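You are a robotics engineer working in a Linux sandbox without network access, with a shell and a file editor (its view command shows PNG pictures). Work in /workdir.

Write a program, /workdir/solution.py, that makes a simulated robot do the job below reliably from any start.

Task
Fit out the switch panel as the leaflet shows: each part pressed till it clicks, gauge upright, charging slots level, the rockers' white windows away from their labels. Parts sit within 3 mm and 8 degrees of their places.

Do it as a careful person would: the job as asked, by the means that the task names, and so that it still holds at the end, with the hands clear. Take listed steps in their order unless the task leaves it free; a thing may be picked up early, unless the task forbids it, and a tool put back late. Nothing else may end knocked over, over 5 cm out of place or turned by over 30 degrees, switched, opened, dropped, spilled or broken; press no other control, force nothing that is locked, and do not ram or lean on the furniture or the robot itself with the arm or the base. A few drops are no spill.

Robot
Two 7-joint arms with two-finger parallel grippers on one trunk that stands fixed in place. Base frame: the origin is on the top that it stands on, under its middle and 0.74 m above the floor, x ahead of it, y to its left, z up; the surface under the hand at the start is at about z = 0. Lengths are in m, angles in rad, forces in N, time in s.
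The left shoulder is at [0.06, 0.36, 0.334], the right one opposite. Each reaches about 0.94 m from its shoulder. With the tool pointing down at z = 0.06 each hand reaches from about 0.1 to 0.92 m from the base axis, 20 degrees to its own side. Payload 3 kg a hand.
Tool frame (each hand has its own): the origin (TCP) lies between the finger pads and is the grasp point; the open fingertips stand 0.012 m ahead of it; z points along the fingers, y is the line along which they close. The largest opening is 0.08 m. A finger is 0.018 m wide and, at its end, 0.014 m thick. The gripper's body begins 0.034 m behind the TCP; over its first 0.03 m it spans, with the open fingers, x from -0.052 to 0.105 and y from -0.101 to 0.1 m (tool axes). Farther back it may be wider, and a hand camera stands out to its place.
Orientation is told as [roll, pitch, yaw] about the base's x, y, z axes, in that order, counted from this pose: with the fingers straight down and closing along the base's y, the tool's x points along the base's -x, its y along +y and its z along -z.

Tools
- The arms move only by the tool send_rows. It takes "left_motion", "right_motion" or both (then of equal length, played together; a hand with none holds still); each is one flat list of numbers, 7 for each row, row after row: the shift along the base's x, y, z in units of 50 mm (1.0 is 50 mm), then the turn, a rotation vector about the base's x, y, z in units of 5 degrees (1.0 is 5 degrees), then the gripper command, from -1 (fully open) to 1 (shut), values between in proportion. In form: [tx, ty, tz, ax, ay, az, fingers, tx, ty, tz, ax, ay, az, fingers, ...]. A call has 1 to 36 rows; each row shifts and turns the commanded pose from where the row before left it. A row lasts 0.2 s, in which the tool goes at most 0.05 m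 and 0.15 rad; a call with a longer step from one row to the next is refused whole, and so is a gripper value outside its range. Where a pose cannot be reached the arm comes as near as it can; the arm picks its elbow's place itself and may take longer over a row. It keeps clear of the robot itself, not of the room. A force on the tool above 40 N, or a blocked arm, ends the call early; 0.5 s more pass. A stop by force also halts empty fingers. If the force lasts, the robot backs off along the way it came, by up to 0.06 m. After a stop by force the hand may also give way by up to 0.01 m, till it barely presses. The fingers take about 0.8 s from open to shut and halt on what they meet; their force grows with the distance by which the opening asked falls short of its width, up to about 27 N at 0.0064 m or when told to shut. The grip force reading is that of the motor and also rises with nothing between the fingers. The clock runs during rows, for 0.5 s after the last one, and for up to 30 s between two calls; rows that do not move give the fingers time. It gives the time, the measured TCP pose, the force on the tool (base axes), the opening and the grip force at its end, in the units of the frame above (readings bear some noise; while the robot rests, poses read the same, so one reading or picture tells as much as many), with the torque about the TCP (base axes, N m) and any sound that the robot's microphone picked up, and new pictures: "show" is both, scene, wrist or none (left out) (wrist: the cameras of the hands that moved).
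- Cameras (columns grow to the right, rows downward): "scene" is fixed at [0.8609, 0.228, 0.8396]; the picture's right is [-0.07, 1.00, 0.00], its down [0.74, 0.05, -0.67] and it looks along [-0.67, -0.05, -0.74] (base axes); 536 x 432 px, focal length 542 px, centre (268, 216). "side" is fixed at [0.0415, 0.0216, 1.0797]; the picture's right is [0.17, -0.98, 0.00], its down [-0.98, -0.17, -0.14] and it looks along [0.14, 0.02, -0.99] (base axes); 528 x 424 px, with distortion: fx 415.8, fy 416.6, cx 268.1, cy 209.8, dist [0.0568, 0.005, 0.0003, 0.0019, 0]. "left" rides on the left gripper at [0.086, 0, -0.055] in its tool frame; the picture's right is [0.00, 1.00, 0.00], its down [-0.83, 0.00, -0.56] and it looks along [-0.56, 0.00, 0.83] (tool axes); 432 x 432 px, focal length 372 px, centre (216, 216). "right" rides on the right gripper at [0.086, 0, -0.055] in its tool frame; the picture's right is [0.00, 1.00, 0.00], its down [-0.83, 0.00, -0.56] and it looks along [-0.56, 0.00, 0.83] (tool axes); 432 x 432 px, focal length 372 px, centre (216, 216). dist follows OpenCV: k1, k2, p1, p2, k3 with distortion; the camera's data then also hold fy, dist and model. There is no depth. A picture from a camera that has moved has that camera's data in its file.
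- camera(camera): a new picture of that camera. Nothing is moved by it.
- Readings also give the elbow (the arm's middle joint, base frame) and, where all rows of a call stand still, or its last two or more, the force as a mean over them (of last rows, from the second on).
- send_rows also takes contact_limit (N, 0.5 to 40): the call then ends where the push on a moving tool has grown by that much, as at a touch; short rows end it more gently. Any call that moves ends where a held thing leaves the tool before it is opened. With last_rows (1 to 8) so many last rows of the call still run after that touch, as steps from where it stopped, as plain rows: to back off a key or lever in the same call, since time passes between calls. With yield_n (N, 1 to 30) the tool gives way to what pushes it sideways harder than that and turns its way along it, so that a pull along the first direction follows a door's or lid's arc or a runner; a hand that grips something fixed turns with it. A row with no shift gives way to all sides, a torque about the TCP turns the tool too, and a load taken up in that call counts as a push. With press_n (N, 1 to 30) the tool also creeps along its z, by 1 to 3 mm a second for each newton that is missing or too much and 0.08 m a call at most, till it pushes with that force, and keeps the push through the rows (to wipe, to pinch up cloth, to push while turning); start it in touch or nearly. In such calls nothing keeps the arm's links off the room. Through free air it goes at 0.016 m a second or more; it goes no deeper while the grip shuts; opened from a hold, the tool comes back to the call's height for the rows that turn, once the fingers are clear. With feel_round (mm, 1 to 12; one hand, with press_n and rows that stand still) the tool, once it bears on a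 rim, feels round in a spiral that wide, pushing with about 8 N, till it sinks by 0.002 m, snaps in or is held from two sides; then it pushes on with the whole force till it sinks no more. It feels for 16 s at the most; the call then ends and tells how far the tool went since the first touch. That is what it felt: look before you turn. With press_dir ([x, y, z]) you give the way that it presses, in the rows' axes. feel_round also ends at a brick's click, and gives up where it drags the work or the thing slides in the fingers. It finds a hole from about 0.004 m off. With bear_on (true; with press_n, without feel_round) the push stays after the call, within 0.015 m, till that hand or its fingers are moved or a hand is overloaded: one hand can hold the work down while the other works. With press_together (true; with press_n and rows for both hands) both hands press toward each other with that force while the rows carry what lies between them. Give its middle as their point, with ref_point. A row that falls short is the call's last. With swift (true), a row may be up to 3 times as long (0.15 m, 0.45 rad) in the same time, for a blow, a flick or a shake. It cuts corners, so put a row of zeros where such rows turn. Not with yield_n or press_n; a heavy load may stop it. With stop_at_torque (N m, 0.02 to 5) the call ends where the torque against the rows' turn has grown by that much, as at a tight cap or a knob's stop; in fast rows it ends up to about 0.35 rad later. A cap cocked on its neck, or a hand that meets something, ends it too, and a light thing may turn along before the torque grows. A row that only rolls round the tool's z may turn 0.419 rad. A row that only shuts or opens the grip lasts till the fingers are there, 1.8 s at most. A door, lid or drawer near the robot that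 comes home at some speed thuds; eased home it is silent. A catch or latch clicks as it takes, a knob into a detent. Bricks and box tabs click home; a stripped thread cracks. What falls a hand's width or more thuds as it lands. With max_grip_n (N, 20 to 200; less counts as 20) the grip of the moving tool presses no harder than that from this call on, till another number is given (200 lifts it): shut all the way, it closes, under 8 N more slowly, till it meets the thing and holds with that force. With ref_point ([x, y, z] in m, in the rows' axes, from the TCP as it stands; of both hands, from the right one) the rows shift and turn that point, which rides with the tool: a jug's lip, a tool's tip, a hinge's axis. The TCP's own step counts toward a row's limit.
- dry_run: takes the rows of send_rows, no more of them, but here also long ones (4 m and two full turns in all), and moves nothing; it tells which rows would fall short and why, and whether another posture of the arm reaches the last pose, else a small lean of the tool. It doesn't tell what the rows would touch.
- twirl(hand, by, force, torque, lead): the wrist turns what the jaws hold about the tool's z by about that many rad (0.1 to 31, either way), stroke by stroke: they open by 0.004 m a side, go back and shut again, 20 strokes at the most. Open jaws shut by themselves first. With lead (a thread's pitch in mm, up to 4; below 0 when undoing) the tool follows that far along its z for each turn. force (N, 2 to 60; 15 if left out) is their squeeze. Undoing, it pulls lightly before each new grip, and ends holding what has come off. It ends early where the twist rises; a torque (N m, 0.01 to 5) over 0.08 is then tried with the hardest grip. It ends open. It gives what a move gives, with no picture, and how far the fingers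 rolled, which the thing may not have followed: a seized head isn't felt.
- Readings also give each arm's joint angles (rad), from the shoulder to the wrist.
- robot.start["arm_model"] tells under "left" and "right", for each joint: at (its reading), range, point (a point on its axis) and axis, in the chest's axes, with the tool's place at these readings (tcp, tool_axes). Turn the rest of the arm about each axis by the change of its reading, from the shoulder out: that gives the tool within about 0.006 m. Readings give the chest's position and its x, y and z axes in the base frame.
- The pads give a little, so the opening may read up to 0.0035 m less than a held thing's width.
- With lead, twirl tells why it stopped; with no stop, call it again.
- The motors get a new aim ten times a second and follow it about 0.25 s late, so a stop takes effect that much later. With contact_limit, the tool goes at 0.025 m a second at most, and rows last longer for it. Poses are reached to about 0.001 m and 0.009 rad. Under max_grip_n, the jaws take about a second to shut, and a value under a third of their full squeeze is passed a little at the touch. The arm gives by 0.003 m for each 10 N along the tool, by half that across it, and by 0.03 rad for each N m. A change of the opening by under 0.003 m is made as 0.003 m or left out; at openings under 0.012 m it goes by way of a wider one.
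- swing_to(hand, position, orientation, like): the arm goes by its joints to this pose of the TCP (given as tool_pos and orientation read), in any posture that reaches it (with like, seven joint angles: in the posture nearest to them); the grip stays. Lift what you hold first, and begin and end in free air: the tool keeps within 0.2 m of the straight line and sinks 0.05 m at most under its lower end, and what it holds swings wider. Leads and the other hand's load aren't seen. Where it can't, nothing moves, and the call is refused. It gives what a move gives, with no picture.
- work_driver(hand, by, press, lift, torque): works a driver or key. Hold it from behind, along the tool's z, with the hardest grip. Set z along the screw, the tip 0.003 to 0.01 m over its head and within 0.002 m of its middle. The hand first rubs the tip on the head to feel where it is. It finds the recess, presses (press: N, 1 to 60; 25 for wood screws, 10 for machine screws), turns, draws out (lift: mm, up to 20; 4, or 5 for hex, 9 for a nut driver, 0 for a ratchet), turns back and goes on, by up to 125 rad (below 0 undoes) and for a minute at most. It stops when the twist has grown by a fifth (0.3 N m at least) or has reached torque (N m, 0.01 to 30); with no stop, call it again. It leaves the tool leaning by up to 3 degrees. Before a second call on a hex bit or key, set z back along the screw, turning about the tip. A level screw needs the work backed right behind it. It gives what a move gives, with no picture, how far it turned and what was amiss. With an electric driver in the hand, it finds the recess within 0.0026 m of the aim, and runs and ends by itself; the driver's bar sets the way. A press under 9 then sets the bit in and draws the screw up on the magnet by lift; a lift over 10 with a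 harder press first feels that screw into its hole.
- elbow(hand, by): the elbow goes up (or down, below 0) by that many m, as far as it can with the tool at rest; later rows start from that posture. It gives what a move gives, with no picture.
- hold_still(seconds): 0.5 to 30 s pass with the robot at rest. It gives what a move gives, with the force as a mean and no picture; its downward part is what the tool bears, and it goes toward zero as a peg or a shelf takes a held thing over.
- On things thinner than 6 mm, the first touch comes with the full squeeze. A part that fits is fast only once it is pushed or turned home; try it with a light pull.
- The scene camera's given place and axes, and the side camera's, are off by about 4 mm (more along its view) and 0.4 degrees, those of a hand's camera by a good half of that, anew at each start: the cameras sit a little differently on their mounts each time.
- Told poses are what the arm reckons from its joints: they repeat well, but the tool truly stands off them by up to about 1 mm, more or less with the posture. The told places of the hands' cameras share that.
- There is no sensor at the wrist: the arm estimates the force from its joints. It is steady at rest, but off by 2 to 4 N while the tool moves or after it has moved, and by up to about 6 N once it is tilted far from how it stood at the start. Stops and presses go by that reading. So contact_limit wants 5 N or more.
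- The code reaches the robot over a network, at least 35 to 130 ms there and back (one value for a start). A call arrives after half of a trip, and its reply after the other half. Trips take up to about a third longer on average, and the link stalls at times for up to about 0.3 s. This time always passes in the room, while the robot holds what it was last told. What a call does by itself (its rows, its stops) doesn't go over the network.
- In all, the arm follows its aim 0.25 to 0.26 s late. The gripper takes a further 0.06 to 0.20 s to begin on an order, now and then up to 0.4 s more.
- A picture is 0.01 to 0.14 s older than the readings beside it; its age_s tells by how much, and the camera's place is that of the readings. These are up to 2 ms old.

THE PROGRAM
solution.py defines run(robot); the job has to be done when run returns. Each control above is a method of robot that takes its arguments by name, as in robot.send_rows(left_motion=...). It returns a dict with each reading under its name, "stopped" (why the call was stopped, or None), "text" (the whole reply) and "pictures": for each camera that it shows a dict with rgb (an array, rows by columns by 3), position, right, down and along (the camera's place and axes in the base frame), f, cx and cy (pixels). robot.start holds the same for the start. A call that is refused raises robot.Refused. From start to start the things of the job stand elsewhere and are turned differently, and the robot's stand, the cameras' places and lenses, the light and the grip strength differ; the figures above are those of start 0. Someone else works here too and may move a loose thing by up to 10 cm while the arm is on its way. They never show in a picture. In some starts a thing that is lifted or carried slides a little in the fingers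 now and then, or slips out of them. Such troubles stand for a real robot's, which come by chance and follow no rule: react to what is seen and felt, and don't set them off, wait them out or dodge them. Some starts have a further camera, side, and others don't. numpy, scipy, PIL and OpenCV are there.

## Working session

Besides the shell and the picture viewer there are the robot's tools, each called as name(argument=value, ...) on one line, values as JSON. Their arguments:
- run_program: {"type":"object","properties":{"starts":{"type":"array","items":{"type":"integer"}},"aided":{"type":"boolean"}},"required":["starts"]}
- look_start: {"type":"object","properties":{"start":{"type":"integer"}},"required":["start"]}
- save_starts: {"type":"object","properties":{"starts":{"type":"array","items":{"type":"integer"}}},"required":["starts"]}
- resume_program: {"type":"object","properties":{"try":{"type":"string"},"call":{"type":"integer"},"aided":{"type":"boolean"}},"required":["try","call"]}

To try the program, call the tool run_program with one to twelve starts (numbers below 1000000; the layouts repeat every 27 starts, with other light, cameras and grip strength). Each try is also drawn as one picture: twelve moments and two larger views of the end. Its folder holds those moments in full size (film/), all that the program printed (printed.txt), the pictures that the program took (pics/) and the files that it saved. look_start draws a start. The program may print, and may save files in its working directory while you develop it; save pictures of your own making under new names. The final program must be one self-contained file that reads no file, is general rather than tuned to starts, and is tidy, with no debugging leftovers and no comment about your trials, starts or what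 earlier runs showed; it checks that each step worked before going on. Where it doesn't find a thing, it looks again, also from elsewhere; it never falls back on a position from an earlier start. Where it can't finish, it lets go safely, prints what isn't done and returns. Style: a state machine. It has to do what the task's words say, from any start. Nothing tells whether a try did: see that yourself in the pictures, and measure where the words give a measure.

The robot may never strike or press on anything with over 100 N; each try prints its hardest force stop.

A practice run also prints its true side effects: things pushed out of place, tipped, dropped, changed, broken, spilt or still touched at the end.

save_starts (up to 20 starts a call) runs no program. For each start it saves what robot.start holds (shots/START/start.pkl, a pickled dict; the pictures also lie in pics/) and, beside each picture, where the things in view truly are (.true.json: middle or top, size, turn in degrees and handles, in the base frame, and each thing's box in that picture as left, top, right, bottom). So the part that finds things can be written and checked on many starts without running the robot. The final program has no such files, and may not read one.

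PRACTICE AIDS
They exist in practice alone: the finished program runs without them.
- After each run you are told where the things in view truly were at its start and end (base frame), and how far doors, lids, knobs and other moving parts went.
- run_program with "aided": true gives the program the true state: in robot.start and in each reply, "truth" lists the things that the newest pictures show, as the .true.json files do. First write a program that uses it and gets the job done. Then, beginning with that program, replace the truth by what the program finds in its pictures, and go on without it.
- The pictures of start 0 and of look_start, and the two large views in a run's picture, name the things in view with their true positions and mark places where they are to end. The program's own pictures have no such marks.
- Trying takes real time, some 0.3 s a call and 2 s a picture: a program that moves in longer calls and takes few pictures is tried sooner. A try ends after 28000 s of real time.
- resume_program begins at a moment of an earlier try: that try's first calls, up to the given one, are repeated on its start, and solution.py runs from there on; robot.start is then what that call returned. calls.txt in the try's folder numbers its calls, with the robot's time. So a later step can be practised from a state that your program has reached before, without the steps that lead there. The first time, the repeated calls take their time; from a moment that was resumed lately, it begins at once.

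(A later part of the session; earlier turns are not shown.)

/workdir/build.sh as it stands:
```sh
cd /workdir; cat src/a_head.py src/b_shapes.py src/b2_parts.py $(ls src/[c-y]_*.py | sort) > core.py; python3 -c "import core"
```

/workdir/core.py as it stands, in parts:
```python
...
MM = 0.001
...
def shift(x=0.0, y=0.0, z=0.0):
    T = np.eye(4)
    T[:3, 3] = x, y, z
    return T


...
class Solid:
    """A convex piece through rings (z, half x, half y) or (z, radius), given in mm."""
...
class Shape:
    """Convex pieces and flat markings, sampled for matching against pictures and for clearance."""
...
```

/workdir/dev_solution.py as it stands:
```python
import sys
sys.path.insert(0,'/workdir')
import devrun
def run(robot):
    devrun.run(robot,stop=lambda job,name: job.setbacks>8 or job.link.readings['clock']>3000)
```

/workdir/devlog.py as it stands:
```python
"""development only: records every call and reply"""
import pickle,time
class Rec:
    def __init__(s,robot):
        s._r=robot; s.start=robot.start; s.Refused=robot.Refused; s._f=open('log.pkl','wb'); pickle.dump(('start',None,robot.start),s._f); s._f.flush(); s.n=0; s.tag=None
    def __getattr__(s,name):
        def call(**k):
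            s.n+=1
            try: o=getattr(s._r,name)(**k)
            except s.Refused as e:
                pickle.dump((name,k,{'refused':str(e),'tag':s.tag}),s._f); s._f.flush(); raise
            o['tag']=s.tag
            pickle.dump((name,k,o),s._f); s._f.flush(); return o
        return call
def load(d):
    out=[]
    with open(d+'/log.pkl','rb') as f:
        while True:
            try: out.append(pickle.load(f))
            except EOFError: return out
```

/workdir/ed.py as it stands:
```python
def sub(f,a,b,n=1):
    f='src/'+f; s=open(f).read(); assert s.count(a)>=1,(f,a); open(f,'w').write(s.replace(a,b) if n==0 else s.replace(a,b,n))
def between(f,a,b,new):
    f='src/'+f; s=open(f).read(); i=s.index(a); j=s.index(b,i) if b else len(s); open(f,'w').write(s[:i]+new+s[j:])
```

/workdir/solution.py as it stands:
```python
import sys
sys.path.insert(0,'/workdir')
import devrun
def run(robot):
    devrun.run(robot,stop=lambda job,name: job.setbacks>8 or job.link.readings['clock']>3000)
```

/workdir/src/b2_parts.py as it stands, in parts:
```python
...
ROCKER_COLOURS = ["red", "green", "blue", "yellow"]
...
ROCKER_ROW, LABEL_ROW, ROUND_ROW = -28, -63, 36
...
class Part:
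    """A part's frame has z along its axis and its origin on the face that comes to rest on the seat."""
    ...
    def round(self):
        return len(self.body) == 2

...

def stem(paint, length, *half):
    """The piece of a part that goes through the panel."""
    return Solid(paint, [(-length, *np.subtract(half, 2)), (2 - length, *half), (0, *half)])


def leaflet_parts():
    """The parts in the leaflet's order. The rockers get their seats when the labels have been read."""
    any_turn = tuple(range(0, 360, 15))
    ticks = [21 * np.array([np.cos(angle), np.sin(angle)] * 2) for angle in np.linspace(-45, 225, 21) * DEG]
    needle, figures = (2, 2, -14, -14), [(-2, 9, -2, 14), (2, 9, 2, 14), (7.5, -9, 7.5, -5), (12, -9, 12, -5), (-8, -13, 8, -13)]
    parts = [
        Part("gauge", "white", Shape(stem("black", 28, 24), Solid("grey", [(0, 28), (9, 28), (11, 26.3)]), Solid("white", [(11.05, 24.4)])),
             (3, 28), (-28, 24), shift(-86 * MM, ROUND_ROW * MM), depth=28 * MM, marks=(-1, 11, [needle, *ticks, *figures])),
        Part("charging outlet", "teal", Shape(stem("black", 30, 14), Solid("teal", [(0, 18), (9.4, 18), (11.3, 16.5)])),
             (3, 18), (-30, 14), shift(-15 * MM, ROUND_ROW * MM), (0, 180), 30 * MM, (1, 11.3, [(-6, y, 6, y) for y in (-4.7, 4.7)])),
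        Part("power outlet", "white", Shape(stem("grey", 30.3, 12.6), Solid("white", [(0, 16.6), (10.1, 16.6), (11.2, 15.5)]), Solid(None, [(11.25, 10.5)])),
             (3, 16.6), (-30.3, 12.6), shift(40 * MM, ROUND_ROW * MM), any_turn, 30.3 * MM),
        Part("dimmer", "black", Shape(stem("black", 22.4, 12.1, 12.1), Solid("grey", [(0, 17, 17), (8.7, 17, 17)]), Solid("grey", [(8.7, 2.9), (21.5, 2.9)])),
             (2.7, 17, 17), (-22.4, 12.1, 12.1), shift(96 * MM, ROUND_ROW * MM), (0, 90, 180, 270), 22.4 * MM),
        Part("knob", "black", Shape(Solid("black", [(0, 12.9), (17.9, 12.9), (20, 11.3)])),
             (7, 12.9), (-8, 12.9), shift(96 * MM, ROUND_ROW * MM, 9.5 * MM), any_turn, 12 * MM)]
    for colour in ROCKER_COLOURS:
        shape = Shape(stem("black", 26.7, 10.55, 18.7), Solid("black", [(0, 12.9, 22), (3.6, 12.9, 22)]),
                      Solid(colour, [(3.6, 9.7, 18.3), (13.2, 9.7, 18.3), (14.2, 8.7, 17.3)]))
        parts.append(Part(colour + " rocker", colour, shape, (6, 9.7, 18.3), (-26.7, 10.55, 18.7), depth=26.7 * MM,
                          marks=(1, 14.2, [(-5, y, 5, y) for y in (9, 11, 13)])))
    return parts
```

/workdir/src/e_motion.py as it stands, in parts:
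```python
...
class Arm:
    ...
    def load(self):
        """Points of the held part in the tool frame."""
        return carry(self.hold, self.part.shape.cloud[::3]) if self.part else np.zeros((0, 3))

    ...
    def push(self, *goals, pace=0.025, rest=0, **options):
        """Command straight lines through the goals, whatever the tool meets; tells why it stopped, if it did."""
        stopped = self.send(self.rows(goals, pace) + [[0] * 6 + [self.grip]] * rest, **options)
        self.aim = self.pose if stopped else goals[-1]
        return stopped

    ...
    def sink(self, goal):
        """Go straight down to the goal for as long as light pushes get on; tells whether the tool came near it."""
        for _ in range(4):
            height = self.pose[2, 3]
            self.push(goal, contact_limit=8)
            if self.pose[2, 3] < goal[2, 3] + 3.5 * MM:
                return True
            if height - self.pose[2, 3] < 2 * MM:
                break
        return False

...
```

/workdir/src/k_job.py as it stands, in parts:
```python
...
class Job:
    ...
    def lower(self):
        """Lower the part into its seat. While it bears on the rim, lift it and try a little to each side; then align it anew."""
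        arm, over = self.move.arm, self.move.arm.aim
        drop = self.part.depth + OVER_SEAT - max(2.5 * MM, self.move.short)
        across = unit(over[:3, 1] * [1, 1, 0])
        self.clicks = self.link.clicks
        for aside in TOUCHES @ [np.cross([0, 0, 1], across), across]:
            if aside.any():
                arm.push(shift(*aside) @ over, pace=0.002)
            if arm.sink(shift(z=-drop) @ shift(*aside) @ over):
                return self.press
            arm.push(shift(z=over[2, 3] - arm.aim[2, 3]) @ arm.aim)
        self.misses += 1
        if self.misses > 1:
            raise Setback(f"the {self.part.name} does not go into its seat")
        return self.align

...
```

```bash
cd /workdir; export OPENBLAS_NUM_THREADS=1; cp -r src old/src_before_shapes; cat > /tmp/e.py <<'E'
from ed import *
between('b2_parts.py','def stem(','def leaflet_parts','''def stem(paint, length, *half, lead=2.4):
    """The piece of a part that goes through the panel, with a tapered lead."""
    return Solid(paint, [(-length, *np.subtract(half, 0.7 * lead)), (lead - length, *half), (0, *half)])


''')
between('b2_parts.py','    parts = [\n        Part("gauge"','    return parts','''    gauge = Shape(stem("black", 28, 23.95, lead=2.85), Solid("grey", [(0, 28), (8.5, 28), (11.2, 26.4)]), Solid("white", [(11.25, 24.05)]))
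    charging = Shape(stem("black", 30, 14.05), Solid("teal", [(0, 18), (9.2, 18), (11.2, 16.6)]))
    power = Shape(stem("grey", 30, 12.6), Solid("white", [(0, 16.55), (10.55, 16.55)]), Solid(None, [(10.6, 10.25)]))
    dimmer = Shape(stem("black", 22.35, 12.1, 12.1), Solid("grey", [(0, 16.9, 16.9), (8.75, 16.9, 16.9)]),
                   Solid("grey", [(8.75, 2.95), (20.3, 2.95), (21.75, 1.5)]))
    knob = Shape(Solid("black", [(0, 12.9), (17.9, 12.9), (20, 11.4)]))
    parts = [
        Part("gauge", "white", gauge, (3, 28), (-28, 24), shift(-86 * MM, ROUND_ROW * MM), (0,), 28 * MM, (-1, 11.2, [needle, *ticks, *figures])),
        Part("charging outlet", "teal", charging, (3, 18), (-30, 14), shift(-15 * MM, ROUND_ROW * MM), (0, 180), 30 * MM, (1, 11.2, slots)),
        Part("power outlet", "white", power, (3, 16.6), (-30, 12.6), shift(40 * MM, ROUND_ROW * MM), any_turn, 30 * MM),
        Part("dimmer", "black", dimmer, (2.7, 17, 17), (-22.4, 12.1, 12.1), shift(96 * MM, ROUND_ROW * MM), (0, 90, 180, 270), 22.4 * MM),
        Part("knob", "black", knob, (7, 12.9), (-8, 12.9), shift(96 * MM, ROUND_ROW * MM, 9.5 * MM), any_turn, 12 * MM)]
    for colour in ROCKER_COLOURS:
        rocker = Shape(stem("black", 26.5, 10.5, 18.7), Solid("black", [(0, 12.9, 21.9), (3.55, 12.9, 21.9)]),
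                       Solid(colour, [(3.55, 8.9, 16.85), (4.55, 10.5, 18.45), (13.65, 10.5, 18.45), (14.8, 9.35, 17.3)]))
        parts.append(Part(colour + " rocker", colour, rocker, (6, 10.5, 18.45), (-26.5, 10.5, 18.7), depth=26.5 * MM, marks=(1, 14.8, window)))
''')
sub('b2_parts.py','    gauge = Shape(','    slots, window = [(-6, y, 6, y) for y in (-4.7, 4.7)], [(-5, y, 5, y) for y in (9, 11, 13)]\n    gauge = Shape(')
sub('e_motion.py','self.push(goal, contact_limit=8)','self.push(goal, pace=1.5 * MM, contact_limit=8)')
sub('k_job.py','''            if aside.any():
                arm.push(shift(*aside) @ over, pace=0.002)
''','''            if aside.any():
                arm.push(shift(*aside) @ over)
''')
E
python /tmp/e.py; sh build.sh; python - <<'E'
import devlog,numpy as np
for r in ('023_start27','023_start39','023_start40','022_start29'):
    L=devlog.load('runs/'+r); W=[]
    for n,k,o in L:
        for h in('left','right'):
            if h+'_motion' in k and len(k[h+'_motion'])==14 and k[h+'_motion'][-1]==1 and not any(k[h+'_motion'][:3]) and h+'_width' in o: W.append(round(o[h+'_width']*1e3,1))
    print(sorted(set(W)))
E
cat t48.py; (python t48.py 0 > /tmp/r1.txt 2>&1 &); timeout 550 python t48.py 1 | tail -20; tail -20 /tmp/r1.txt
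```

```text
"""study on all recorded surveys against the truth"""
from st import *
import os,core
def cases():
    for s in list(range(27,52))+[53]:
        yield s,(lambda s=s:(*survey(s),None))
    for run in sorted(glob.glob('runs/016*')):
        T=[l.split() for l in open(run+'/trace.txt') if ' t=' in l and l[0].isdigit()]
        for a,b in zip(T,T[1:]):
            if a[2]=='survey' and int(a[0])>10 and int(a[0])<400 or a[2]=='survey' and '28' in run and int(a[0])>10:
                def f(run=run,a=a,b=b):
                    job=state(run[5:],f'{int(b[0]):04d}_{b[2]}'); return (*views_in(run[5:],int(a[0]),int(b[0]),job),job)
                yield run[-2:]+'/'+a[0],f
for i,(s,f) in enumerate(cases()):
    if i%2!=int(sys.argv[1]): continue
    V,truth,job=f(); b=Bench(); t0=time.time()
    if job:
        b.panel=job.bench.panel
        for p,o in zip(b.parts,job.bench.parts): p.seated,p.seat=o.seated,o.seat
    b.study(V,[]); out=[]
    for p in b.parts:
        if p.seated or NAMES[p.name] not in truth: continue
        if p.pose is None: out.append(p.name+' MISSING'); continue
        e=np.linalg.norm(carry(p.pose,p.shape.middle)-truth[NAMES[p.name]]['centre'])
        if e>0.005: out.append(f'{p.name} {e*1e3:.0f}')
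    if not job: pickle.dump((b.panel,b.roof,[(p.pose,p.seat) for p in b.parts]),open(f'v/bench{s}.pkl','wb'))
    print(s,f'{time.time()-t0:.0f}s',out,flush=True)
28 24s []
30 25s []
32 25s []
34 25s []
36 28s []
38 31s []
40 27s []
42 26s []
44 26s []
46 26s []
48 26s []
50 26s []
53 29s []
33 25s []
35 26s []
37 26s []
39 27s []
41 27s []
43 28s []
45 26s []
47 26s []
49 26s []
51 25s []
Traceback (most recent call last):
  File "/workdir/t48.py", line 16, in <module>
    V,truth,job=f(); b=Bench(); t0=time.time()
                ~^^
  File "/workdir/t48.py", line 12, in f
    job=state(run[5:],f'{int(b[0]):04d}_{b[2]}'); return (*views_in(run[5:],int(a[0]),int(b[0]),job),job)
  File "/workdir/st.py", line 5, in state
    f=sorted(glob.glob(f'runs/{run}/st/{n:04d}_*.pkl') if isinstance(n,int) else [f'runs/{run}/st/{n}.pkl']); return pickle.load(open(f[0],'rb'))[0]
                                                                                                                                 ~~~~^^^^^^^^^^^
FileNotFoundError: [Errno 2] No such file or directory: 'runs/016_start28/st/0527_choose.pkl'Traceback (most recent call last):
  File "<stdin>", line 6, in <module>
TypeError: argument of type 'NoneType' is not iterable
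Traceback (most recent call last):
  File "/workdir/t48.py", line 16, in <module>
    V,truth,job=f(); b=Bench(); t0=time.time()
                ~^^
  File "/workdir/t48.py", line 12, in f
    job=state(run[5:],f'{int(b[0]):04d}_{b[2]}'); return (*views_in(run[5:],int(a[0]),int(b[0]),job),job)
  File "/workdir/st.py", line 5, in state
    f=sorted(glob.glob(f'runs/{run}/st/{n:04d}_*.pkl') if isinstance(n,int) else [f'runs/{run}/st/{n}.pkl']); return pickle.load(open(f[0],'rb'))[0]
                                                                                                                                 ~~~~^^^^^^^^^^^
FileNotFoundError: [Errno 2] No such file or directory: 'runs/016_start31/st/0143_choose.pkl'
```

```bash
cd /workdir; export OPENBLAS_NUM_THREADS=1; python - <<'E'
import devlog,numpy as np
for r in ('023_start27','023_start39','023_start40','022_start29'):
    L=devlog.load('runs/'+r); W=[]
    for n,k,o in L[1:]:
        for h in('left','right'):
            if k and h+'_motion' in k and len(k[h+'_motion'])==14 and k[h+'_motion'][-1]==1 and not any(k[h+'_motion'][:3]) and h+'_width' in o: W.append(round(o[h+'_width']*1e3,1))
    print(sorted(set(W)))
E
rm -rf runs/02[456]_start40/pics; cp dev_solution.py solution.py
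```

```text
[0.0, 23.2, 23.6, 25.0, 31.5, 32.8, 34.6, 36.0, 36.2, 36.4, 40.7, 53.3, 53.6, 54.9, 56.0]
[20.3, 23.4, 23.8, 25.0, 31.6, 32.8, 34.3, 36.3, 41.0, 54.6]
[0.0, 20.3, 20.5, 23.5, 24.0, 25.3, 31.5, 33.0, 34.8, 36.2, 36.5, 45.0, 52.5, 54.5]
[20.1, 23.4, 23.8, 24.8, 25.1, 31.4, 33.0, 34.3, 36.3, 39.6, 40.6, 41.9, 53.1, 54.1, 54.8]
```

run_program(starts=[30,31,32,35,43,44], aided=true)

```text
start 30: the program ran to its end; ended at 1089 s after 702 calls; force stops 0; side effects: none; picture: runs/028_start30/film.png
truly, at the start (base frame, m): switch panel middle [0.278, -0.324, 0.026], turned -90.0 degrees; battery gauge middle [0.121, -0.497, 0.02], turned -25.0 degrees; charging outlet middle [0.16, -0.235, 0.021], turned 139.0 degrees; power outlet middle [0.427, -0.36, 0.015], turned 79.0 degrees; dimmer unit middle [0.159, -0.599, 0.016], turned -175.0 degrees; dimmer knob middle [0.426, -0.612, 0.01], turned -84.0 degrees; yellow rocker switch middle [0.433, -0.276, 0.012], turned 149.0 degrees; blue rocker switch middle [0.131, -0.123, 0.012], turned -162.0 degrees; green rocker switch middle [0.284, -0.085, 0.012], turned -103.0 degrees; red rocker switch middle [0.352, -0.507, 0.012], turned 126.0 degrees; leaflet middle [0.599, -0.315, 0.133], turned -90.0 degrees; rack upright middle [0.267, -0.678, 0.058], turned -90.0 degrees; rack upright middle [0.267, -0.73, 0.058], turned -90.0 degrees; rack back board middle [0.39, -0.795, 0.049], turned -90.0 degrees; multimeter middle [0.93, -0.11, 0.177], turned 90.0 degrees; upright holder middle [0.26, -0.73, 0.012], turned -90.0 degrees
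truly, at the end (base frame, m): switch panel middle [0.279, -0.324, 0.026], turned -90.0 degrees; battery gauge middle [0.315, -0.237, 0.043], turned -90.0 degrees; charging outlet middle [0.315, -0.308, 0.042], turned -89.0 degrees; power outlet middle [0.316, -0.363, 0.042], turned -69.0 degrees; dimmer unit middle [0.316, -0.419, 0.051], turned 90.0 degrees; dimmer knob middle [0.316, -0.419, 0.07], turned -126.0 degrees; yellow rocker switch middle [0.251, -0.24, 0.046], turned -90.0 degrees; blue rocker switch middle [0.251, -0.296, 0.046], turned -90.0 degrees; green rocker switch middle [0.252, -0.352, 0.046], turned -90.0 degrees; red rocker switch middle [0.252, -0.408, 0.046], turned -90.0 degrees; rack upright middle [0.267, -0.73, 0.058], turned -90.0 degrees; rack upright middle [0.267, -0.782, 0.058], turned -90.0 degrees
gauge: clicked, 0.2 mm and 0.3 degrees from its place
charging outlet: clicked, 1.5 mm and 1.0 degrees from its place
power outlet: clicked, 0.8 mm and 0.4 degrees from its place
dimmer: clicked, 3.1 mm and 1.0 degrees from its place
knob: clicked, 1.1 mm and 0.1 degrees from its place
red rocker: clicked, 0.2 mm and 0.9 degrees from its place
green rocker: clicked, 0.4 mm and 0.6 degrees from its place
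blue rocker: clicked, 0.5 mm and 1.0 degrees from its place
yellow rocker: no click, 0.9 mm and 2.3 degrees from its place
yellow rocker: clicked, 0.6 mm and 1.7 degrees from its place
Not done: the dimmer does not sit true.

start 31: the program ran to its end; ended at 1323 s after 929 calls; force stops 0; side effects: none; picture: runs/028_start31/film.png
truly, at the start (base frame, m): switch panel middle [0.279, 0.173, 0.026], turned -88.0 degrees; battery gauge middle [0.428, 0.181, 0.02], turned 93.0 degrees; charging outlet middle [0.181, -0.026, 0.021], turned -15.0 degrees; power outlet middle [0.266, -0.03, 0.015], turned -180.0 degrees; dimmer unit middle [0.448, 0.069, 0.016], turned 158.0 degrees; dimmer knob middle [0.335, -0.124, 0.01], turned -138.0 degrees; yellow rocker switch middle [0.418, 0.275, 0.012], turned 45.0 degrees; blue rocker switch middle [0.088, 0.196, 0.012], turned 59.0 degrees; green rocker switch middle [0.088, 0.125, 0.012], turned 12.0 degrees; red rocker switch middle [0.351, 0.374, 0.012], turned 63.0 degrees; leaflet middle [0.599, 0.185, 0.133], turned -90.0 degrees; red hose tail middle [0.381, 0.64, 0.031], turned -90.0 degrees; strainer bowl middle [0.3, 0.555, 0.028], turned -90.0 degrees; yellow hose tail middle [0.327, 0.64, 0.031], turned -90.0 degrees; hose tail holder middle [0.3, 0.64, 0.01], turned -90.0 degrees; strainer screen middle [0.22, 0.555, 0.026], turned -90.0 degrees
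truly, at the end (base frame, m): switch panel middle [0.279, 0.173, 0.026], turned -88.0 degrees; battery gauge middle [0.313, 0.26, 0.043], turned -88.0 degrees; charging outlet middle [0.315, 0.189, 0.042], turned -88.0 degrees; power outlet middle [0.316, 0.134, 0.042], turned 106.0 degrees; dimmer unit middle [0.318, 0.078, 0.051], turned 92.0 degrees; dimmer knob middle [0.318, 0.078, 0.07], turned 140.0 degrees; yellow rocker switch middle [0.249, 0.256, 0.046], turned -88.0 degrees; blue rocker switch middle [0.251, 0.2, 0.046], turned -88.0 degrees; green rocker switch middle [0.252, 0.144, 0.046], turned -88.0 degrees; red rocker switch middle [0.254, 0.088, 0.046], turned -89.0 degrees
truly, parts that move: label printer cover turns from 0 (shut) to 110 (open) degrees: -0 at the start, -0 to -0 on the way, -0 at the end; multimeter dial turns from 0 (shut) to 120 (open) degrees: 0 at the start, 0 to 0 on the way, 0 at the end
gauge: clicked, 0.2 mm and 0.3 degrees from its place
charging outlet: clicked, 1.1 mm and 1.2 degrees from its place
power outlet: clicked, 1.5 mm and 0.6 degrees from its place
dimmer: clicked, 0.5 mm and 0.1 degrees from its place
knob: clicked, 0.2 mm and 0.1 degrees from its place
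red rocker: clicked, 0.4 mm and 0.3 degrees from its place
green rocker: clicked, 0.7 mm and 1.0 degrees from its place
Setback: the blue rocker has to be picked another way.
Setback: the blue rocker has to be picked another way.
Setback: the blue rocker slipped out of the left hand.
blue rocker: clicked, 0.8 mm and 0.5 degrees from its place
Setback: the yellow rocker slipped out of the right hand.
yellow rocker: clicked, 0.4 mm and 0.6 degrees from its place
All parts are fitted and have clicked.

start 32: the program ran to its end; ended at 985 s after 684 calls; force stops 0; side effects: none; picture: runs/028_start32/film.png
truly, at the start (base frame, m): switch panel middle [0.293, -0.134, 0.026], turned -1.0 degrees; battery gauge middle [0.467, -0.3, 0.02], turned -6.0 degrees; charging outlet middle [0.319, 0.1, 0.021], turned -150.0 degrees; power outlet middle [0.304, -0.354, 0.015], turned 131.0 degrees; dimmer unit middle [0.465, -0.403, 0.016], turned 122.0 degrees; dimmer knob middle [0.291, 0.032, 0.01], turned 177.0 degrees; yellow rocker switch middle [0.349, 0.189, 0.012], turned 169.0 degrees; blue rocker switch middle [0.233, 0.004, 0.012], turned -34.0 degrees; green rocker switch middle [0.103, 0.215, 0.012], turned 58.0 degrees; red rocker switch middle [0.42, 0.18, 0.012], turned -22.0 degrees; leaflet middle [0.562, -0.029, 0.133], turned -89.0 degrees; rack upright middle [0.267, -0.428, 0.058], turned -90.0 degrees; red hose tail middle [0.381, 0.39, 0.031], turned -90.0 degrees; strainer bowl middle [0.3, 0.305, 0.028], turned -90.0 degrees; rack back board middle [0.39, -0.545, 0.049], turned -90.0 degrees; rack upright middle [0.267, -0.48, 0.058], turned -90.0 degrees
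truly, at the end (base frame, m): switch panel middle [0.289, -0.135, 0.026], turned -1.0 degrees; battery gauge middle [0.204, -0.096, 0.043], turned -1.0 degrees; charging outlet middle [0.275, -0.098, 0.042], turned 179.0 degrees; power outlet middle [0.33, -0.1, 0.042], turned 179.0 degrees; dimmer unit middle [0.386, -0.101, 0.051], turned -2.0 degrees; dimmer knob middle [0.386, -0.101, 0.07], turned -179.0 degrees; yellow rocker switch middle [0.204, -0.16, 0.046], turned -1.0 degrees; blue rocker switch middle [0.26, -0.162, 0.046], turned -1.0 degrees; green rocker switch middle [0.316, -0.163, 0.046], turned -2.0 degrees; red rocker switch middle [0.372, -0.165, 0.046], turned -1.0 degrees
truly, parts that move: multimeter dial turns from 0 (shut) to 120 (open) degrees: -0 at the start, -0 to -0 on the way, -0 at the end; crimper pump lever turns from 0 (shut) to 40 (open) degrees: -0 at the start, -0 to -0 on the way, -0 at the end
gauge: clicked, 0.2 mm and 0.5 degrees from its place
charging outlet: clicked, 1.6 mm and 1.2 degrees from its place
power outlet: clicked, 1.0 mm and 0.3 degrees from its place
dimmer: clicked, 0.8 mm and 0.2 degrees from its place
knob: clicked, 0.8 mm and 0.4 degrees from its place
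red rocker: clicked, 1.4 mm and 1.0 degrees from its place
green rocker: clicked, 0.9 mm and 0.9 degrees from its place
blue rocker: clicked, 1.0 mm and 1.1 degrees from its place
yellow rocker: no click, 1.2 mm and 0.6 degrees from its place
yellow rocker: clicked, 0.7 mm and 0.6 degrees from its place
All parts are fitted and have clicked.

start 35: the program ran to its end; ended at 1088 s after 740 calls; force stops 0; side effects: sp knob is still touched; picture: runs/028_start35/film.png
truly, at the start (base frame, m): switch panel middle [0.277, 0.127, 0.026], turned -177.0 degrees; battery gauge middle [0.368, -0.089, 0.02], turned 114.0 degrees; charging outlet middle [0.185, -0.126, 0.021], turned -161.0 degrees; power outlet middle [0.36, -0.167, 0.015], turned 120.0 degrees; dimmer unit middle [0.097, 0.059, 0.016], turned -81.0 degrees; dimmer knob middle [0.38, 0.007, 0.01], turned -71.0 degrees; yellow rocker switch middle [0.265, 0.259, 0.012], turned 173.0 degrees; blue rocker switch middle [0.411, 0.352, 0.012], turned -147.0 degrees; green rocker switch middle [0.372, 0.276, 0.012], turned -96.0 degrees; red rocker switch middle [0.235, 0.378, 0.012], turned 26.0 degrees; leaflet middle [0.573, 0.049, 0.133], turned -87.0 degrees; red hose tail middle [0.381, 0.54, 0.031], turned -90.0 degrees; yellow hose tail middle [0.327, 0.54, 0.031], turned -90.0 degrees; strainer bowl middle [0.3, 0.455, 0.028], turned -90.0 degrees; hose tail holder middle [0.3, 0.54, 0.01], turned -90.0 degrees; strainer screen middle [0.22, 0.455, 0.026], turned -90.0 degrees
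truly, at the end (base frame, m): switch panel middle [0.277, 0.127, 0.026], turned -177.0 degrees; battery gauge middle [0.365, 0.095, 0.043], turned -177.0 degrees; charging outlet middle [0.294, 0.091, 0.042], turned -177.0 degrees; power outlet middle [0.239, 0.089, 0.042], turned 3.0 degrees; dimmer unit middle [0.183, 0.087, 0.051], turned 93.0 degrees; dimmer knob middle [0.184, 0.087, 0.147], turned 28.0 degrees; yellow rocker switch middle [0.265, 0.259, 0.012], turned 173.0 degrees; blue rocker switch middle [0.411, 0.352, 0.012], turned -147.0 degrees; green rocker switch middle [0.372, 0.276, 0.012], turned -96.0 degrees; red rocker switch middle [0.235, 0.378, 0.012], turned 26.0 degrees; rack upright middle [0.267, -0.278, 0.058], turned -90.0 degrees; leaflet middle [0.573, 0.049, 0.133], turned -87.0 degrees; strainer screen middle [0.22, 0.455, 0.026], turned -90.0 degrees; strainer bowl middle [0.3, 0.455, 0.028], turned -90.0 degrees; rack upright middle [0.267, -0.33, 0.058], turned -90.0 degrees; upright holder middle [0.26, -0.33, 0.012], turned -90.0 degrees
truly, parts that move: multimeter dial turns from 0 (shut) to 120 (open) degrees: -0 at the start, -0 to -0 on the way, -0 at the end; crimper pump lever turns from 0 (shut) to 40 (open) degrees: -0 at the start, -0 to -0 on the way, -0 at the end
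gauge: clicked, 0.1 mm and 0.6 degrees from its place
charging outlet: clicked, 1.2 mm and 0.4 degrees from its place
power outlet: clicked, 1.0 mm and 0.3 degrees from its place
dimmer: clicked, 0.8 mm and 0.3 degrees from its place
Setback: the knob slipped out of the right hand.
Setback: the knob does not go into its seat.
Setback: the knob does not go into its seat.
Setback: the knob does not go into its seat.
Setback: the knob does not go into its seat.
Setback: the knob does not go into its seat.

start 43: the program ran to its end; ended at 1283 s after 871 calls; force stops 0; side effects: none; picture: runs/028_start43/film.png
truly, at the start (base frame, m): switch panel middle [0.283, -0.059, 0.026], turned -90.0 degrees; battery gauge middle [0.417, -0.083, 0.02], turned -111.0 degrees; charging outlet middle [0.101, -0.098, 0.021], turned -131.0 degrees; power outlet middle [0.17, -0.264, 0.015], turned -118.0 degrees; dimmer unit middle [0.242, -0.304, 0.016], turned 164.0 degrees; dimmer knob middle [0.412, -0.254, 0.01], turned 3.0 degrees; yellow rocker switch middle [0.418, 0.289, 0.012], turned 57.0 degrees; blue rocker switch middle [0.371, 0.143, 0.012], turned -1.0 degrees; green rocker switch middle [0.278, 0.288, 0.012], turned 173.0 degrees; red rocker switch middle [0.404, 0.016, 0.012], turned -112.0 degrees; leaflet middle [0.572, -0.12, 0.133], turned -91.0 degrees; heat gun switch middle [0.867, -0.124, 0.219], turned to -24.0 degrees (shut -24.0, open 24.0); bench rag middle [0.9, -0.258, 0.162], its own corners [[0.999, -0.288, 0.161], [0.999, -0.288, 0.163], [0.803, -0.286, 0.163], [0.801, -0.286, 0.161]], 66% lying open; rack back board middle [0.39, -0.495, 0.049], turned -90.0 degrees; back board holder middle [0.39, -0.495,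 0.012], turned -90.0 degrees; heat gun middle [0.892, -0.057, 0.193], turned 82.0 degrees
truly, at the end (base frame, m): switch panel middle [0.283, -0.056, 0.026], turned -91.0 degrees; battery gauge middle [0.32, 0.03, 0.043], turned -91.0 degrees; charging outlet middle [0.319, -0.041, 0.042], turned 89.0 degrees; power outlet middle [0.319, -0.096, 0.042], turned 27.0 degrees; dimmer unit middle [0.318, -0.152, 0.051], turned 89.0 degrees; dimmer knob middle [0.318, -0.152, 0.07], turned -97.0 degrees; yellow rocker switch middle [0.256, 0.028, 0.046], turned -91.0 degrees; blue rocker switch middle [0.255, -0.028, 0.046], turned -91.0 degrees; green rocker switch middle [0.255, -0.084, 0.046], turned -90.0 degrees; red rocker switch middle [0.254, -0.14, 0.046], turned -91.0 degrees
truly, parts that move: heat gun switch turns from -24 (shut) to 24 (open) degrees: -24 at the start, -24 to -24 on the way, -24 at the end
gauge: clicked, 0.2 mm and 0.1 degrees from its place
charging outlet: clicked, 1.5 mm and 0.4 degrees from its place
Setback: the power outlet slipped out of the left hand.
Setback: the right arm cannot follow the planned way.
power outlet: no click, 0.8 mm and 0.2 degrees from its place
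power outlet: clicked, 1.1 mm and 0.4 degrees from its place
dimmer: clicked, 0.6 mm and 0.3 degrees from its place
knob: clicked, 0.1 mm and 0.1 degrees from its place
red rocker: clicked, 0.5 mm and 0.8 degrees from its place
Setback: the green rocker slipped out of the right hand.
green rocker: clicked, 0.5 mm and 0.6 degrees from its place
blue rocker: clicked, 0.7 mm and 1.2 degrees from its place
yellow rocker: clicked, 0.3 mm and 0.7 degrees from its place
All parts are fitted and have clicked.

start 44: the program ran to its end; ended at 1583 s after 1060 calls; force stops 0; side effects: none; picture: runs/028_start44/film.png
truly, at the start (base frame, m): switch panel middle [0.27, 0.085, 0.026], turned -90.0 degrees; battery gauge middle [0.102, -0.053, 0.02], turned -172.0 degrees; charging outlet middle [0.387, 0.217, 0.021], turned -13.0 degrees; power outlet middle [0.366, -0.119, 0.015], turned 6.0 degrees; dimmer unit middle [0.133, -0.177, 0.016], turned 2.0 degrees; dimmer knob middle [0.344, -0.236, 0.01], turned 45.0 degrees; yellow rocker switch middle [0.198, 0.262, 0.012], turned -60.0 degrees; blue rocker switch middle [0.114, 0.069, 0.012], turned 128.0 degrees; green rocker switch middle [0.105, 0.216, 0.012], turned 85.0 degrees; red rocker switch middle [0.299, 0.321, 0.012], turned 143.0 degrees; leaflet middle [0.562, 0.032, 0.133], turned -80.0 degrees; red hose tail middle [0.381, 0.54, 0.031], turned -90.0 degrees; yellow hose tail middle [0.327, 0.54, 0.031], turned -90.0 degrees; strainer bowl middle [0.3, 0.455, 0.028], turned -90.0 degrees; blue hose tail middle [0.273, 0.54, 0.031], turned -90.0 degrees; hose tail holder middle [0.3, 0.54, 0.01], turned -90.0 degrees
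truly, at the end (base frame, m): switch panel middle [0.27, 0.086, 0.026], turned -90.0 degrees; battery gauge middle [0.306, 0.172, 0.043], turned -90.0 degrees; charging outlet middle [0.306, 0.101, 0.042], turned -90.0 degrees; power outlet middle [0.306, 0.046, 0.042], turned 92.0 degrees; dimmer unit middle [0.306, -0.01, 0.051], turned 90.0 degrees; dimmer knob middle [0.306, -0.01, 0.07], turned -30.0 degrees; yellow rocker switch middle [0.242, 0.17, 0.046], turned -90.0 degrees; blue rocker switch middle [0.242, 0.114, 0.046], turned -90.0 degrees; green rocker switch middle [0.242, 0.058, 0.046], turned -90.0 degrees; red rocker switch middle [0.242, 0.002, 0.046], turned -90.0 degrees
gauge: clicked, 0.2 mm and 0.6 degrees from its place
charging outlet: clicked, 0.7 mm and 0.8 degrees from its place
power outlet: clicked, 1.2 mm and 0.4 degrees from its place
Setback: the dimmer slipped out of the left hand.
dimmer: clicked, 0.7 mm and 0.1 degrees from its place
knob: clicked, 0.8 mm and 0.5 degrees from its place
Setback: the red rocker slipped out of the right hand.
red rocker: clicked, 0.7 mm and 0.4 degrees from its place
Setback: the green rocker slipped out of the right hand.
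green rocker: clicked, 0.4 mm and 1.2 degrees from its place
Setback: the blue rocker slipped out of the left hand.
blue rocker: clicked, 0.4 mm and 0.8 degrees from its place
yellow rocker: no click, 1.0 mm and 1.2 degrees from its place
yellow rocker: clicked, 0.6 mm and 1.1 degrees from its place
All parts are fitted and have clicked.
```

```bash
cd /workdir; export OPENBLAS_NUM_THREADS=1; grep -n "knob\|!!" runs/028_start35/trace.txt | cut -c1-170 | sed -n 1,60p
```

```text
92:251 t=394/521 approach [knob] right head 3.9
93:255 t=404/527 inspect [knob]
94:      fit knob m 0.97 moved [ 0.5 -0.1  0.3] [-0.  -0.  -0.1] truth-err [ 0.2 -0.   0.3] tilt 0/0 yaw -13/-71.0
95:256 t=404/529 pick [knob] right head 3.9
96:   !! the knob slipped out of the right hand
97:262 t=412/535 recover [knob]
98:263 t=414/536 survey [knob]
99:347 t=534/657 choose [knob]
100:347 t=534/659 approach [knob] left rough 3.4
101:353 t=566/676 inspect [knob]
102:      fit knob m 0.99 moved [ 0.2 -0.5 -0. ] [-0.1  0.   0.2] truth-err [-0.8  0.7 -0.1] tilt 90/90 yaw -94/-8.0
103:354 t=566/677 pick [knob] left rough 3.4
104:360 t=575/683 decide [knob]
105:360 t=575/683 lay_down [knob]
106:372 t=603/728 choose [knob]
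107:372 t=603/731 approach [knob] left rough 0.3
108:376 t=610/736 inspect [knob]
109:      fit knob m 0.80 moved [-0.2 -0.  -0.1] [0.1 0.1 0.6] truth-err [-0.7  0.2 -0.2] tilt 90/90 yaw 149/-121.0
110:377 t=610/738 pick [knob] left rough 0.3
111:383 t=619/746 decide [knob]
112:383 t=619/746 lay_down [knob]
113:397 t=654/802 choose [knob]
114:397 t=654/826 approach [knob] left body 15.5
115:401 t=673/837 inspect [knob]
116:      fit knob m 0.85 moved [ 0.1 -0.3 -0.2] [-0.2 -0.1  0.6] truth-err [-0.8  0.6 -0.3] tilt 90/90 yaw -57/27.0
117:402 t=673/839 pick [knob] left body 15.5
118:408 t=682/847 decide [knob]
119:408 t=682/848 hold_out [knob] right head 3.8
120:417 t=696/863 hand_over [knob]
121:      fit knob m 0.70 moved [1.  0.6 0.7] [-0.4 -6.4  0.6] truth-err [-1.3  0.6  0.2] tilt 71/107 yaw -90/-170.0
122:      fit knob m 0.63 moved [-0.3 -0.1  0.2] [-0.2  0.1  0.1] truth-err [-1.4  0.4 -0.2] tilt 71/107 yaw -89/-170.0
123:      fit knob m 0.64 moved [-0.3 -0.1  0.2] [-0.2  0.   0.1] truth-err [-1.4  0.4 -0.3] tilt 71/107 yaw -89/-170.0
124:428 t=708/879 decide [knob]
125:428 t=708/879 carry_to_seat [knob] right head 0.0
126:434 t=719/893 sight [knob]
127:      fit knob m 0.78 moved [-2.6 -0.4 -2.3] [-0.4  1.8 -0.1] truth-err [-0.6 -1.   0.9] tilt 2/178 yaw 122/66.0
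129:438 t=722/899 align [knob]
130:      fit knob m 0.82 moved [-0.3 -0.4  0.5] [0.1 0.8 0. ] truth-err [-0.3 -1.9  1.4] tilt 1/177 yaw 138/81.0
132:      fit knob m 0.81 moved [ 0.3  0.3 -0.6] [-0.2 -0.2 -0.1] truth-err [-0.4 -1.6  1.3] tilt 0/176 yaw 138/82.0
134:441 t=725/905 lower [knob]
135:460 t=748/933 align [knob]
136:      fit knob m 0.86 moved [ 0.3 -0.   0.1] [ 0.  -2.3 -0. ] truth-err [-0.2 -0.8  1.3] tilt 3/175 yaw 138/82.0
138:      fit knob m 0.79 moved [-0.2  0.2  0. ] [ 0.2 -0.6 -0. ] truth-err [-0.8 -2.   1.2] tilt 1/177 yaw 138/81.0
140:      fit knob m 0.75 moved [ 0.1 -0.2 -0. ] [ 0.1  0.3 -0. ] truth-err [-1.1 -1.6  1.4] tilt 0/177 yaw 138/81.0
142:465 t=752/944 lower [knob]
143:   !! the knob does not go into its seat
144:484 t=776/976 recover [knob]
145:485 t=778/979 decide [knob]
146:485 t=778/979 carry_to_seat [knob] right head 0.0
147:491 t=787/990 sight [knob]
148:      fit knob m 0.87 moved [0.6 0.9 0.6] [-0.2  0.8 -0.1] truth-err [-0.6  1.1  1.4] tilt 1/177 yaw -42/-99.0
150:495 t=790/996 align [knob]
151:      fit knob m 0.85 moved [ 0.8  0.5 -0.6] [ 0.1 -2.2 -0. ] truth-err [-1.1  0.5  1.6] tilt 2/176 yaw -43/-99.0
153:      fit knob m 0.87 moved [ 0.2 -0.5 -0.1] [-0.  -0.3  0. ] truth-err [-0.3  0.5  2. ] tilt 1/178 yaw -43/-99.0
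155:498 t=793/1002 lower [knob]
156:517 t=818/1033 align [knob]
157:      fit knob m 0.87 moved [-0.5  0.1  0.1] [0.  2.9 0. ] truth-err [-0.1  0.9  1.7] tilt 2/178 yaw -43/-101.0
159:      fit knob m 0.76 moved [-0.7 -0.1  0.1] [0.2 1.7 0. ] truth-err [0.1 1.3 1. ] tilt 2/180 yaw -43/-101.0
161:      fit knob m 0.78 moved [-0.1  0.2 -0.1] [0.1 1.3 0.1] truth-err [-0.6  1.1  0.9] tilt 1/178 yaw -43/-101.0
163:      fit knob m 0.73 moved [ 0.  -0.  -0.6] [-0.1 -0.3  0.1] truth-err [-0.8  1.1  2.1] tilt 0/177 yaw -43/-101.0
```

```bash
cd /workdir; sed -n 60,210p src/g_find.py; cat src/h_bench.py
```

```text
def read_labels(panel, views):
    """The rockers' colours in the order of the panel's columns."""
    patch = np.array(list(itertools.product(range(-20, 21, 2), range(-6, 7, 2), [0])))
    agreement = np.zeros((4, 4))
    for (row, x), view in itertools.product(enumerate(ROCKER_COLUMNS), views):
        uv = view.project(carry(panel, (patch + (x, LABEL_ROW, 0)) * MM))
        agreement[row] += [(sample(view.paint(colour), uv) * view.shows(uv)).mean() for colour in ROCKER_COLOURS]
    return [ROCKER_COLOURS[index] for index in linear_sum_assignment(-agreement)[1]]


def stand_out(image, size, surroundings):
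    return cv2.GaussianBlur(image, (0, 0), size) - cv2.GaussianBlur(image, (0, 0), surroundings)


def patches(paint, views, known, level):
    """How much patches of a paint stand out a little above a level, the known clouds aside."""
    images = {view: view.paint(paint) * (1 - widen(view.silhouette(known), 2)) for view in views}
    return np.max([stand_out(mean_on_map(views, images.get, level + height), 2, 9) for height in np.array([10, 20, 30, 40]) * MM], 0)


def likely_places(score, allowed, handicap, level):
    """The allowed places at which a score peaks, the likeliest first."""
    peaks = (score == widen(score, 5)) & (score > 0.04) & allowed
    return cell_points(level)[peaks][np.argsort((handicap - score)[peaks])]


def views_of(place, views, panel, count):
    """The nearest views that show a place with nothing in the way."""
    probes = place + MM * np.array([[0, 0, 15], [20, 0, 15], [-20, 0, 15], [0, 20, 15], [0, -20, 15]])
    found = [view for view in views if view.shows(view.project(probes), 8).all()
             and not view.blocks(carry(inverse(view.pose), probes)).any()
             and not PANEL.solids[0].hides(carry(inverse(panel), probes), carry(inverse(panel), view.pose[:3, 3]))[0]]
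    return sorted(found, key=lambda view: np.sum((view.pose[:3, 3] - place) ** 2 * [3, 3, 1]))[:count]


def likeness(shape, T, view, offsets=np.zeros((1, 3))):
    """For a shape at T, shifted by each offset: how well its paints agree with a view, and how well its edges."""
    C = inverse(view.pose) @ T
    (points, paints, areas), (edges, directions) = shape.aspect(inverse(C)[:3, 3])
    middle, strides = carry(T, shape.middle), np.array([1, view.size[0]])
    moves = (view.project(middle + offsets) - view.project(middle)).round().astype(int) @ strides
    face, outline, ahead = (view.pixels(carry(C, places)) for places in (points, edges, edges + MM * directions))
    agreements = view.paints.take(moves[:, None] + face.round().astype(int) @ strides + paints * view.size.prod(), mode="clip")
    grain = view.grain.take(moves[:, None] + outline.round().astype(int) @ strides, mode="clip")
    weights, shown = areas * (paints >= 0) * view.shows(face) + 1e-12, view.shows(outline)
    return ((agreements * weights).sum(1) / weights.sum() / 100,
            (grain * shown * (unit(ahead - outline) @ [1, -1j]) ** 2).real.sum(1) / max(shown.sum(), 20))


def has_its_colour(part, T, views):
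    """Whether the views show a coloured part's colour where it should be, as far as they can tell."""
    agreement = area = 12 * MM ** 2
    for view in views if part.paint in HUES else ():
        points, paints, areas = part.shape.face((inverse(T) @ view.pose)[:3, 3])
        uv = view.project(carry(T, points))
        areas = areas * (paints == PAINTS.index(part.paint)) * view.shows(uv) * ~view.blocks(carry(inverse(view.pose) @ T, points))
        agreement, area = agreement + areas @ sample(view.paint(part.paint), uv), area + areas.sum()
    return agreement > 0.3 * area


def guesses(part, place, views):
    """For each way of resting, the pose near a place that looks the most like the views."""
    offsets = MM * np.array(list(itertools.product(range(-21, 22, 3), range(-21, 22, 3), [0])))
    for rest in part.rests:
        options = []
        for angle in (0,) if part.round and abs(rest[2, 2]) > 0.99 else range(0, 360, 15):
            T = shift(*place) @ turn("z", angle * DEG) @ rest
            scores = np.mean([np.prod(likeness(part.shape, T, view, offsets), 0) for view in views], 0)
            options.append((scores.max(), shift(*offsets[scores.argmax()]) @ T))
        yield max(options, key=lambda option: option[0])


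def settle(part, T, views, reach):
    """Fit a resting part's place and heading to the views' edges; gives the pose and how well it matches."""
    if not views:
        return T, 0
    middle = carry(T, part.shape.middle)
    sightings = [Sighting(view, part.shape, lambda x, view=view: inverse(view.pose) @ slid(T, middle, x), view.blocks) for view in views]
    x, shares = refine(sightings, [4 * MM, 4 * MM, 0.25], reach * np.array([1, 1, 0.7, 0.5, 0.5]).clip(1.5 / reach))
    T = slid(T, middle, x)
    matches = np.sort(shares * [likeness(part.shape, T, view)[0][0] for view in views])
    return T, matches[len(matches) // 3:].mean() * has_its_colour(part, T, views)


def matches(part, places, views, panel):
    """Poses of the part at the likeliest of these places, with how well they match, the best first."""
    options = []
    for place in places:
        shown = views_of(place, views, panel, 4)
        if shown:
            options += [(score, T, shown) for score, T in guesses(part, place, shown)]
    options.sort(key=lambda option: -option[0])
    return sorted([settle(part, T, shown, 4) for _, T, shown in options[:8]], key=lambda match: -match[1])


def fit(shape, T, sights, frame, sigmas):
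    """Find a shape near the pose T in close sights (view, test for hidden points); gives its pose and how well it matches.

    The sigmas tell how far it may be off, as three shifts and three turns in the given frame.
    """
    def moved(x):
        return frame @ nudge(x * sigmas) @ inverse(frame) @ T

    sigmas, views = np.array(sigmas), [view for view, _ in sights]
    draws = np.vstack([np.zeros(6), 1.2 * np.random.default_rng(0).normal(size=(2000, 6))])
    starts = []
    for draw in draws[:70]:
        offsets = (draws - draw)[:, :3] * sigmas[:3] @ frame[:3, :3].T
        nearing = abs(offsets @ unit(carry(T, shape.middle) - views[0].pose[:3, 3]))
        tried = np.argsort(nearing)[:600]  # a flat shift of the picture stands for these offsets
        paints, edges = np.mean([likeness(shape, moved(draw), view, offsets[tried]) for view in views], 0)
        scores = (0.5 + paints) * edges - 0.004 * ((draws[tried, :3] ** 2).sum(1) + draw[3:] @ draw[3:])
        starts.append((scores.max(), np.r_[draws[tried[scores.argmax()], :3], draw[3:]]))
    starts.sort(key=lambda start: -start[0])
    sightings = [Sighting(view, shape, lambda x, view=view: inverse(view.pose) @ moved(x), hidden) for view, hidden in sights]
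    fits = []
    for start in [np.zeros(6)] + [x for _, x in starts[:7]]:
        x, shares = refine(sightings, np.ones(6), (6, 4, 3, 2, 2, 2), start)
        paints, edges = np.mean([likeness(shape, moved(x), view) for view in views], 0)[:, 0]
        fits.append((shares.mean() + 0.5 * paints + 0.5 * edges - 0.004 * x @ x, moved(x), shares.mean()))
    return max(fits, key=lambda found: found[0])[1:]


def read_marks(part, sights):
    """By how much the part is turned about its axis against its poses in the sights (view, pose); None if unclear."""
    sign, height, strokes = part.marks
    marks = np.vstack([np.linspace(stroke[:2], stroke[2:], 1 + round(np.hypot(*np.subtract(stroke[2:], stroke[:2])))) for stroke in strokes])
    period = 360 // len(part.turns)
    angles = np.arange(0, period, 0.5 if part.round else 180) * DEG
    jitters = MM * np.array(list(itertools.product(np.arange(-1.5, 1.6, 0.5), np.arange(-1.5, 1.6, 0.5), [0])))
    points = MM * carry(turn("z", angles), np.column_stack([marks, np.full(len(marks), height)]))
    scores = []
    for view, T in sights:
        uv = view.project(carry(T, points))
        if unit(view.pose[:3, 3] - T[:3, 3]) @ T[:3, 2] > 0.25 and view.shows(uv, 8).all():
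            image, middle = sign * np.log(view.smooth.min(2) + 8), points.mean((0, 1))
            ground = np.percentile(sample(image, uv), 30)
            offsets = view.project(carry(T, middle + jitters)) - view.project(carry(T, middle))
            scores.append(np.max([np.clip(sample(image, uv + offset) - ground, -0.05, 0.8).mean(1) for offset in offsets], 0))
    if not scores:
        return None
    score = np.mean(scores, 0)
    apart = abs(wrap((angles - angles[score.argmax()]) * 360 / period)) * period / 360 > 20 * DEG
    clear = score.max() > 1.15 * score[apart].max() + 0.02
    return wrap(angles[score.argmax()] * 360 / period) * period / 360 if clear else None


class Bench:
    """What is known about the bench: the panel, its parts and the heights of everything else."""

    def __init__(self):
        self.panel, self.parts = None, leaflet_parts()
        self.roof = np.full(MAP_SHAPE, UNSEEN, np.float32)
        self.doubts = []  # parts and places at which a closer look did not find them

    @property
    def seated(self):
        return [part for part in self.parts if part.seated]

    def placed(self, without=None):
        """Shapes and poses of the panel, the seated parts and the resting ones."""
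        if self.panel is None:
            return []
        return [(PANEL, self.panel)] + [(part.shape, self.panel @ part.seat if part.seated else part.pose)
                                        for part in self.parts if part is not without and (part.seated or part.pose is not None)]

    def relief(self, without=None):
        return Relief(self.roof, [POST_FOOT.cloud] + [carry(T, shape.cloud) for shape, T in self.placed(without)])

    def near(self, place, without, radius=0.13):
        """Solids and poses of the things that may hide what is at a place."""
        return [(shape.solids[:1] if shape is PANEL else shape.solids, T) for shape, T in self.placed(without)
                if np.linalg.norm(T[:2, 3] - place[:2]) < radius + shape.radius]

    def study(self, views, held):
        """Learn everything anew from a survey's views."""
        self.find_panel(views)
        roof = carve(views)
        loose = [part for part in self.parts if not part.seated and part not in held]
        for part in loose:
            part.pose = None
        for part in sorted(loose, key=lambda part: -PAINTS.index(part.paint)):
            self.find_part(part, views, roof)
        for shape, T in self.placed():
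            corners = carry(T, shape.corners)
            footprint = np.zeros(MAP_SHAPE, np.float32)
            cv2.fillConvexPoly(footprint, cv2.convexHull(np.column_stack(cells(corners)[::-1]).astype(np.int32)), 1)
            top = corners[:, 2].max()
            for cells_round, height in (1, 1), (3, top + 0.03), (7, 0.022), (10 if shape is PANEL else 0, 0.03):
                roof[roof < widen(footprint, cells_round) * height] = 0
        for centre, radius in ROBOT_FEET:
            roof[np.linalg.norm(cell_points()[..., :2] - centre, axis=2) < radius] = 0
        roof[cell_points()[..., 0] < BENCH_BACK] = 0
        self.roof = np.maximum(roof, widen(roof * (roof > 0.17), 4))

    def find_panel(self, views):
        headings = np.arange(0, 360, 3) * DEG if self.panel is None else heading(self.panel) + np.arange(-60, 61, 3) * DEG
        cameras = list({view.camera: None for view in views if self.panel is None})
        panel, match = calibrate(spot_panel(views, headings), views, self.seated, cameras)
        if match < 0.55:
            raise Missing("the panel was not found")
        if self.panel is None:
            for colour, column in zip(read_labels(panel, views), ROCKER_COLUMNS):
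                next(part for part in self.parts if part.paint == colour).seat = shift(column * MM, ROCKER_ROW * MM)
        self.panel = panel

    def find_part(self, part, views, roof):
        """Search the likeliest places on the bench first, then the panel's top, then less likely places."""
        x, y, _ = np.moveaxis(abs(carry(inverse(self.panel), cell_points())), 2, 0)
        on_panel, remote = (x < 0.13) & (y < 0.075), np.maximum(np.hypot(x, y) - 0.3, 0)
        if part.last_place is not None:
            remote = np.minimum(remote + 0.2, np.maximum(np.linalg.norm((cell_points() - part.last_place)[..., :2], axis=2) - 0.1, 0))
        known, seat = [carry(T, shape.corners) for shape, T in self.placed()], self.panel @ part.seat
        score = patches(part.paint, views, known, 0) + 0.5 * stand_out(np.float32(roof > 0.012), 3, 10)
        places = likely_places(score, (widen(roof, 3) > 0) & (roof < 0.12) & ~on_panel, 0.6 * remote, 0)

        def searches():
            yield matches(part, places[:12], views, self.panel)
            on_top = likely_places(patches(part.paint, views, known[1:], PANEL_TOP), on_panel, 0, PANEL_TOP)
            yield matches(part, on_top[:12], views, self.panel) + [settle(part, seat, views_of(seat[:3, 3], views, self.panel, 4), 3)]
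            yield matches(part, places[12:24], views, self.panel)
            yield matches(part, places[24:36], views, self.panel)

        best = 0.42
        for found in searches():
            for T, match in found:
                match -= 0.1 * self.doubts_about(part, T) + 0.25 * remote[cells(T[:3, 3])]
                if match > best and not self.taken(carry(T, part.shape.middle), part):
                    best, part.pose, part.marks_read = match, T, False
            if best > 0.58:
                break
        if part.pose is not None:
            part.pose = turned_by_marks(part, part.pose, views_of(part.pose[:3, 3] - [0, 0, 0.02], views, self.panel, 8))

    def find_again(self, part, place, views):
        """Find a part that has just been let go at a place; it may have toppled."""
        places = [place, *(place + 0.035 * turn("z", np.arange(0, 360, 60) * DEG)[:, :3, 0])]
        likeliest = sorted((guess for near in places for guess in guesses(part, near, views)), key=lambda guess: -guess[0])[:8]
        T, match = max((settle(part, T, views, 6) for _, T in likeliest), key=lambda option: option[1])
        part.last_place, part.marks_read = place, False
        part.pose = turned_by_marks(part, T, views) if match > 0.36 else None

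    def doubt(self, part):
        """Give up where the part was thought to be."""
        part.last_place, part.pose = part.pose[:3, 3], None
        self.doubts.append((part, part.last_place))

    def doubts_about(self, part, T):
        return sum(doubted is part and np.linalg.norm(place - T[:3, 3]) < 0.02 for doubted, place in self.doubts)

    def taken(self, place, part):
        return any(np.linalg.norm(carry(T, shape.middle) - place) < 0.018 for shape, T in self.placed(part)[1:])


def turned_by_marks(part, T, views):
    """The part's pose T, turned about its axis to agree with the marks on its face where the views show them."""
    angle = read_marks(part, [(view, T) for view in views]) if part.marks else 0
    part.marks_read |= angle is not None
    return T @ turn("z", angle or 0)
```

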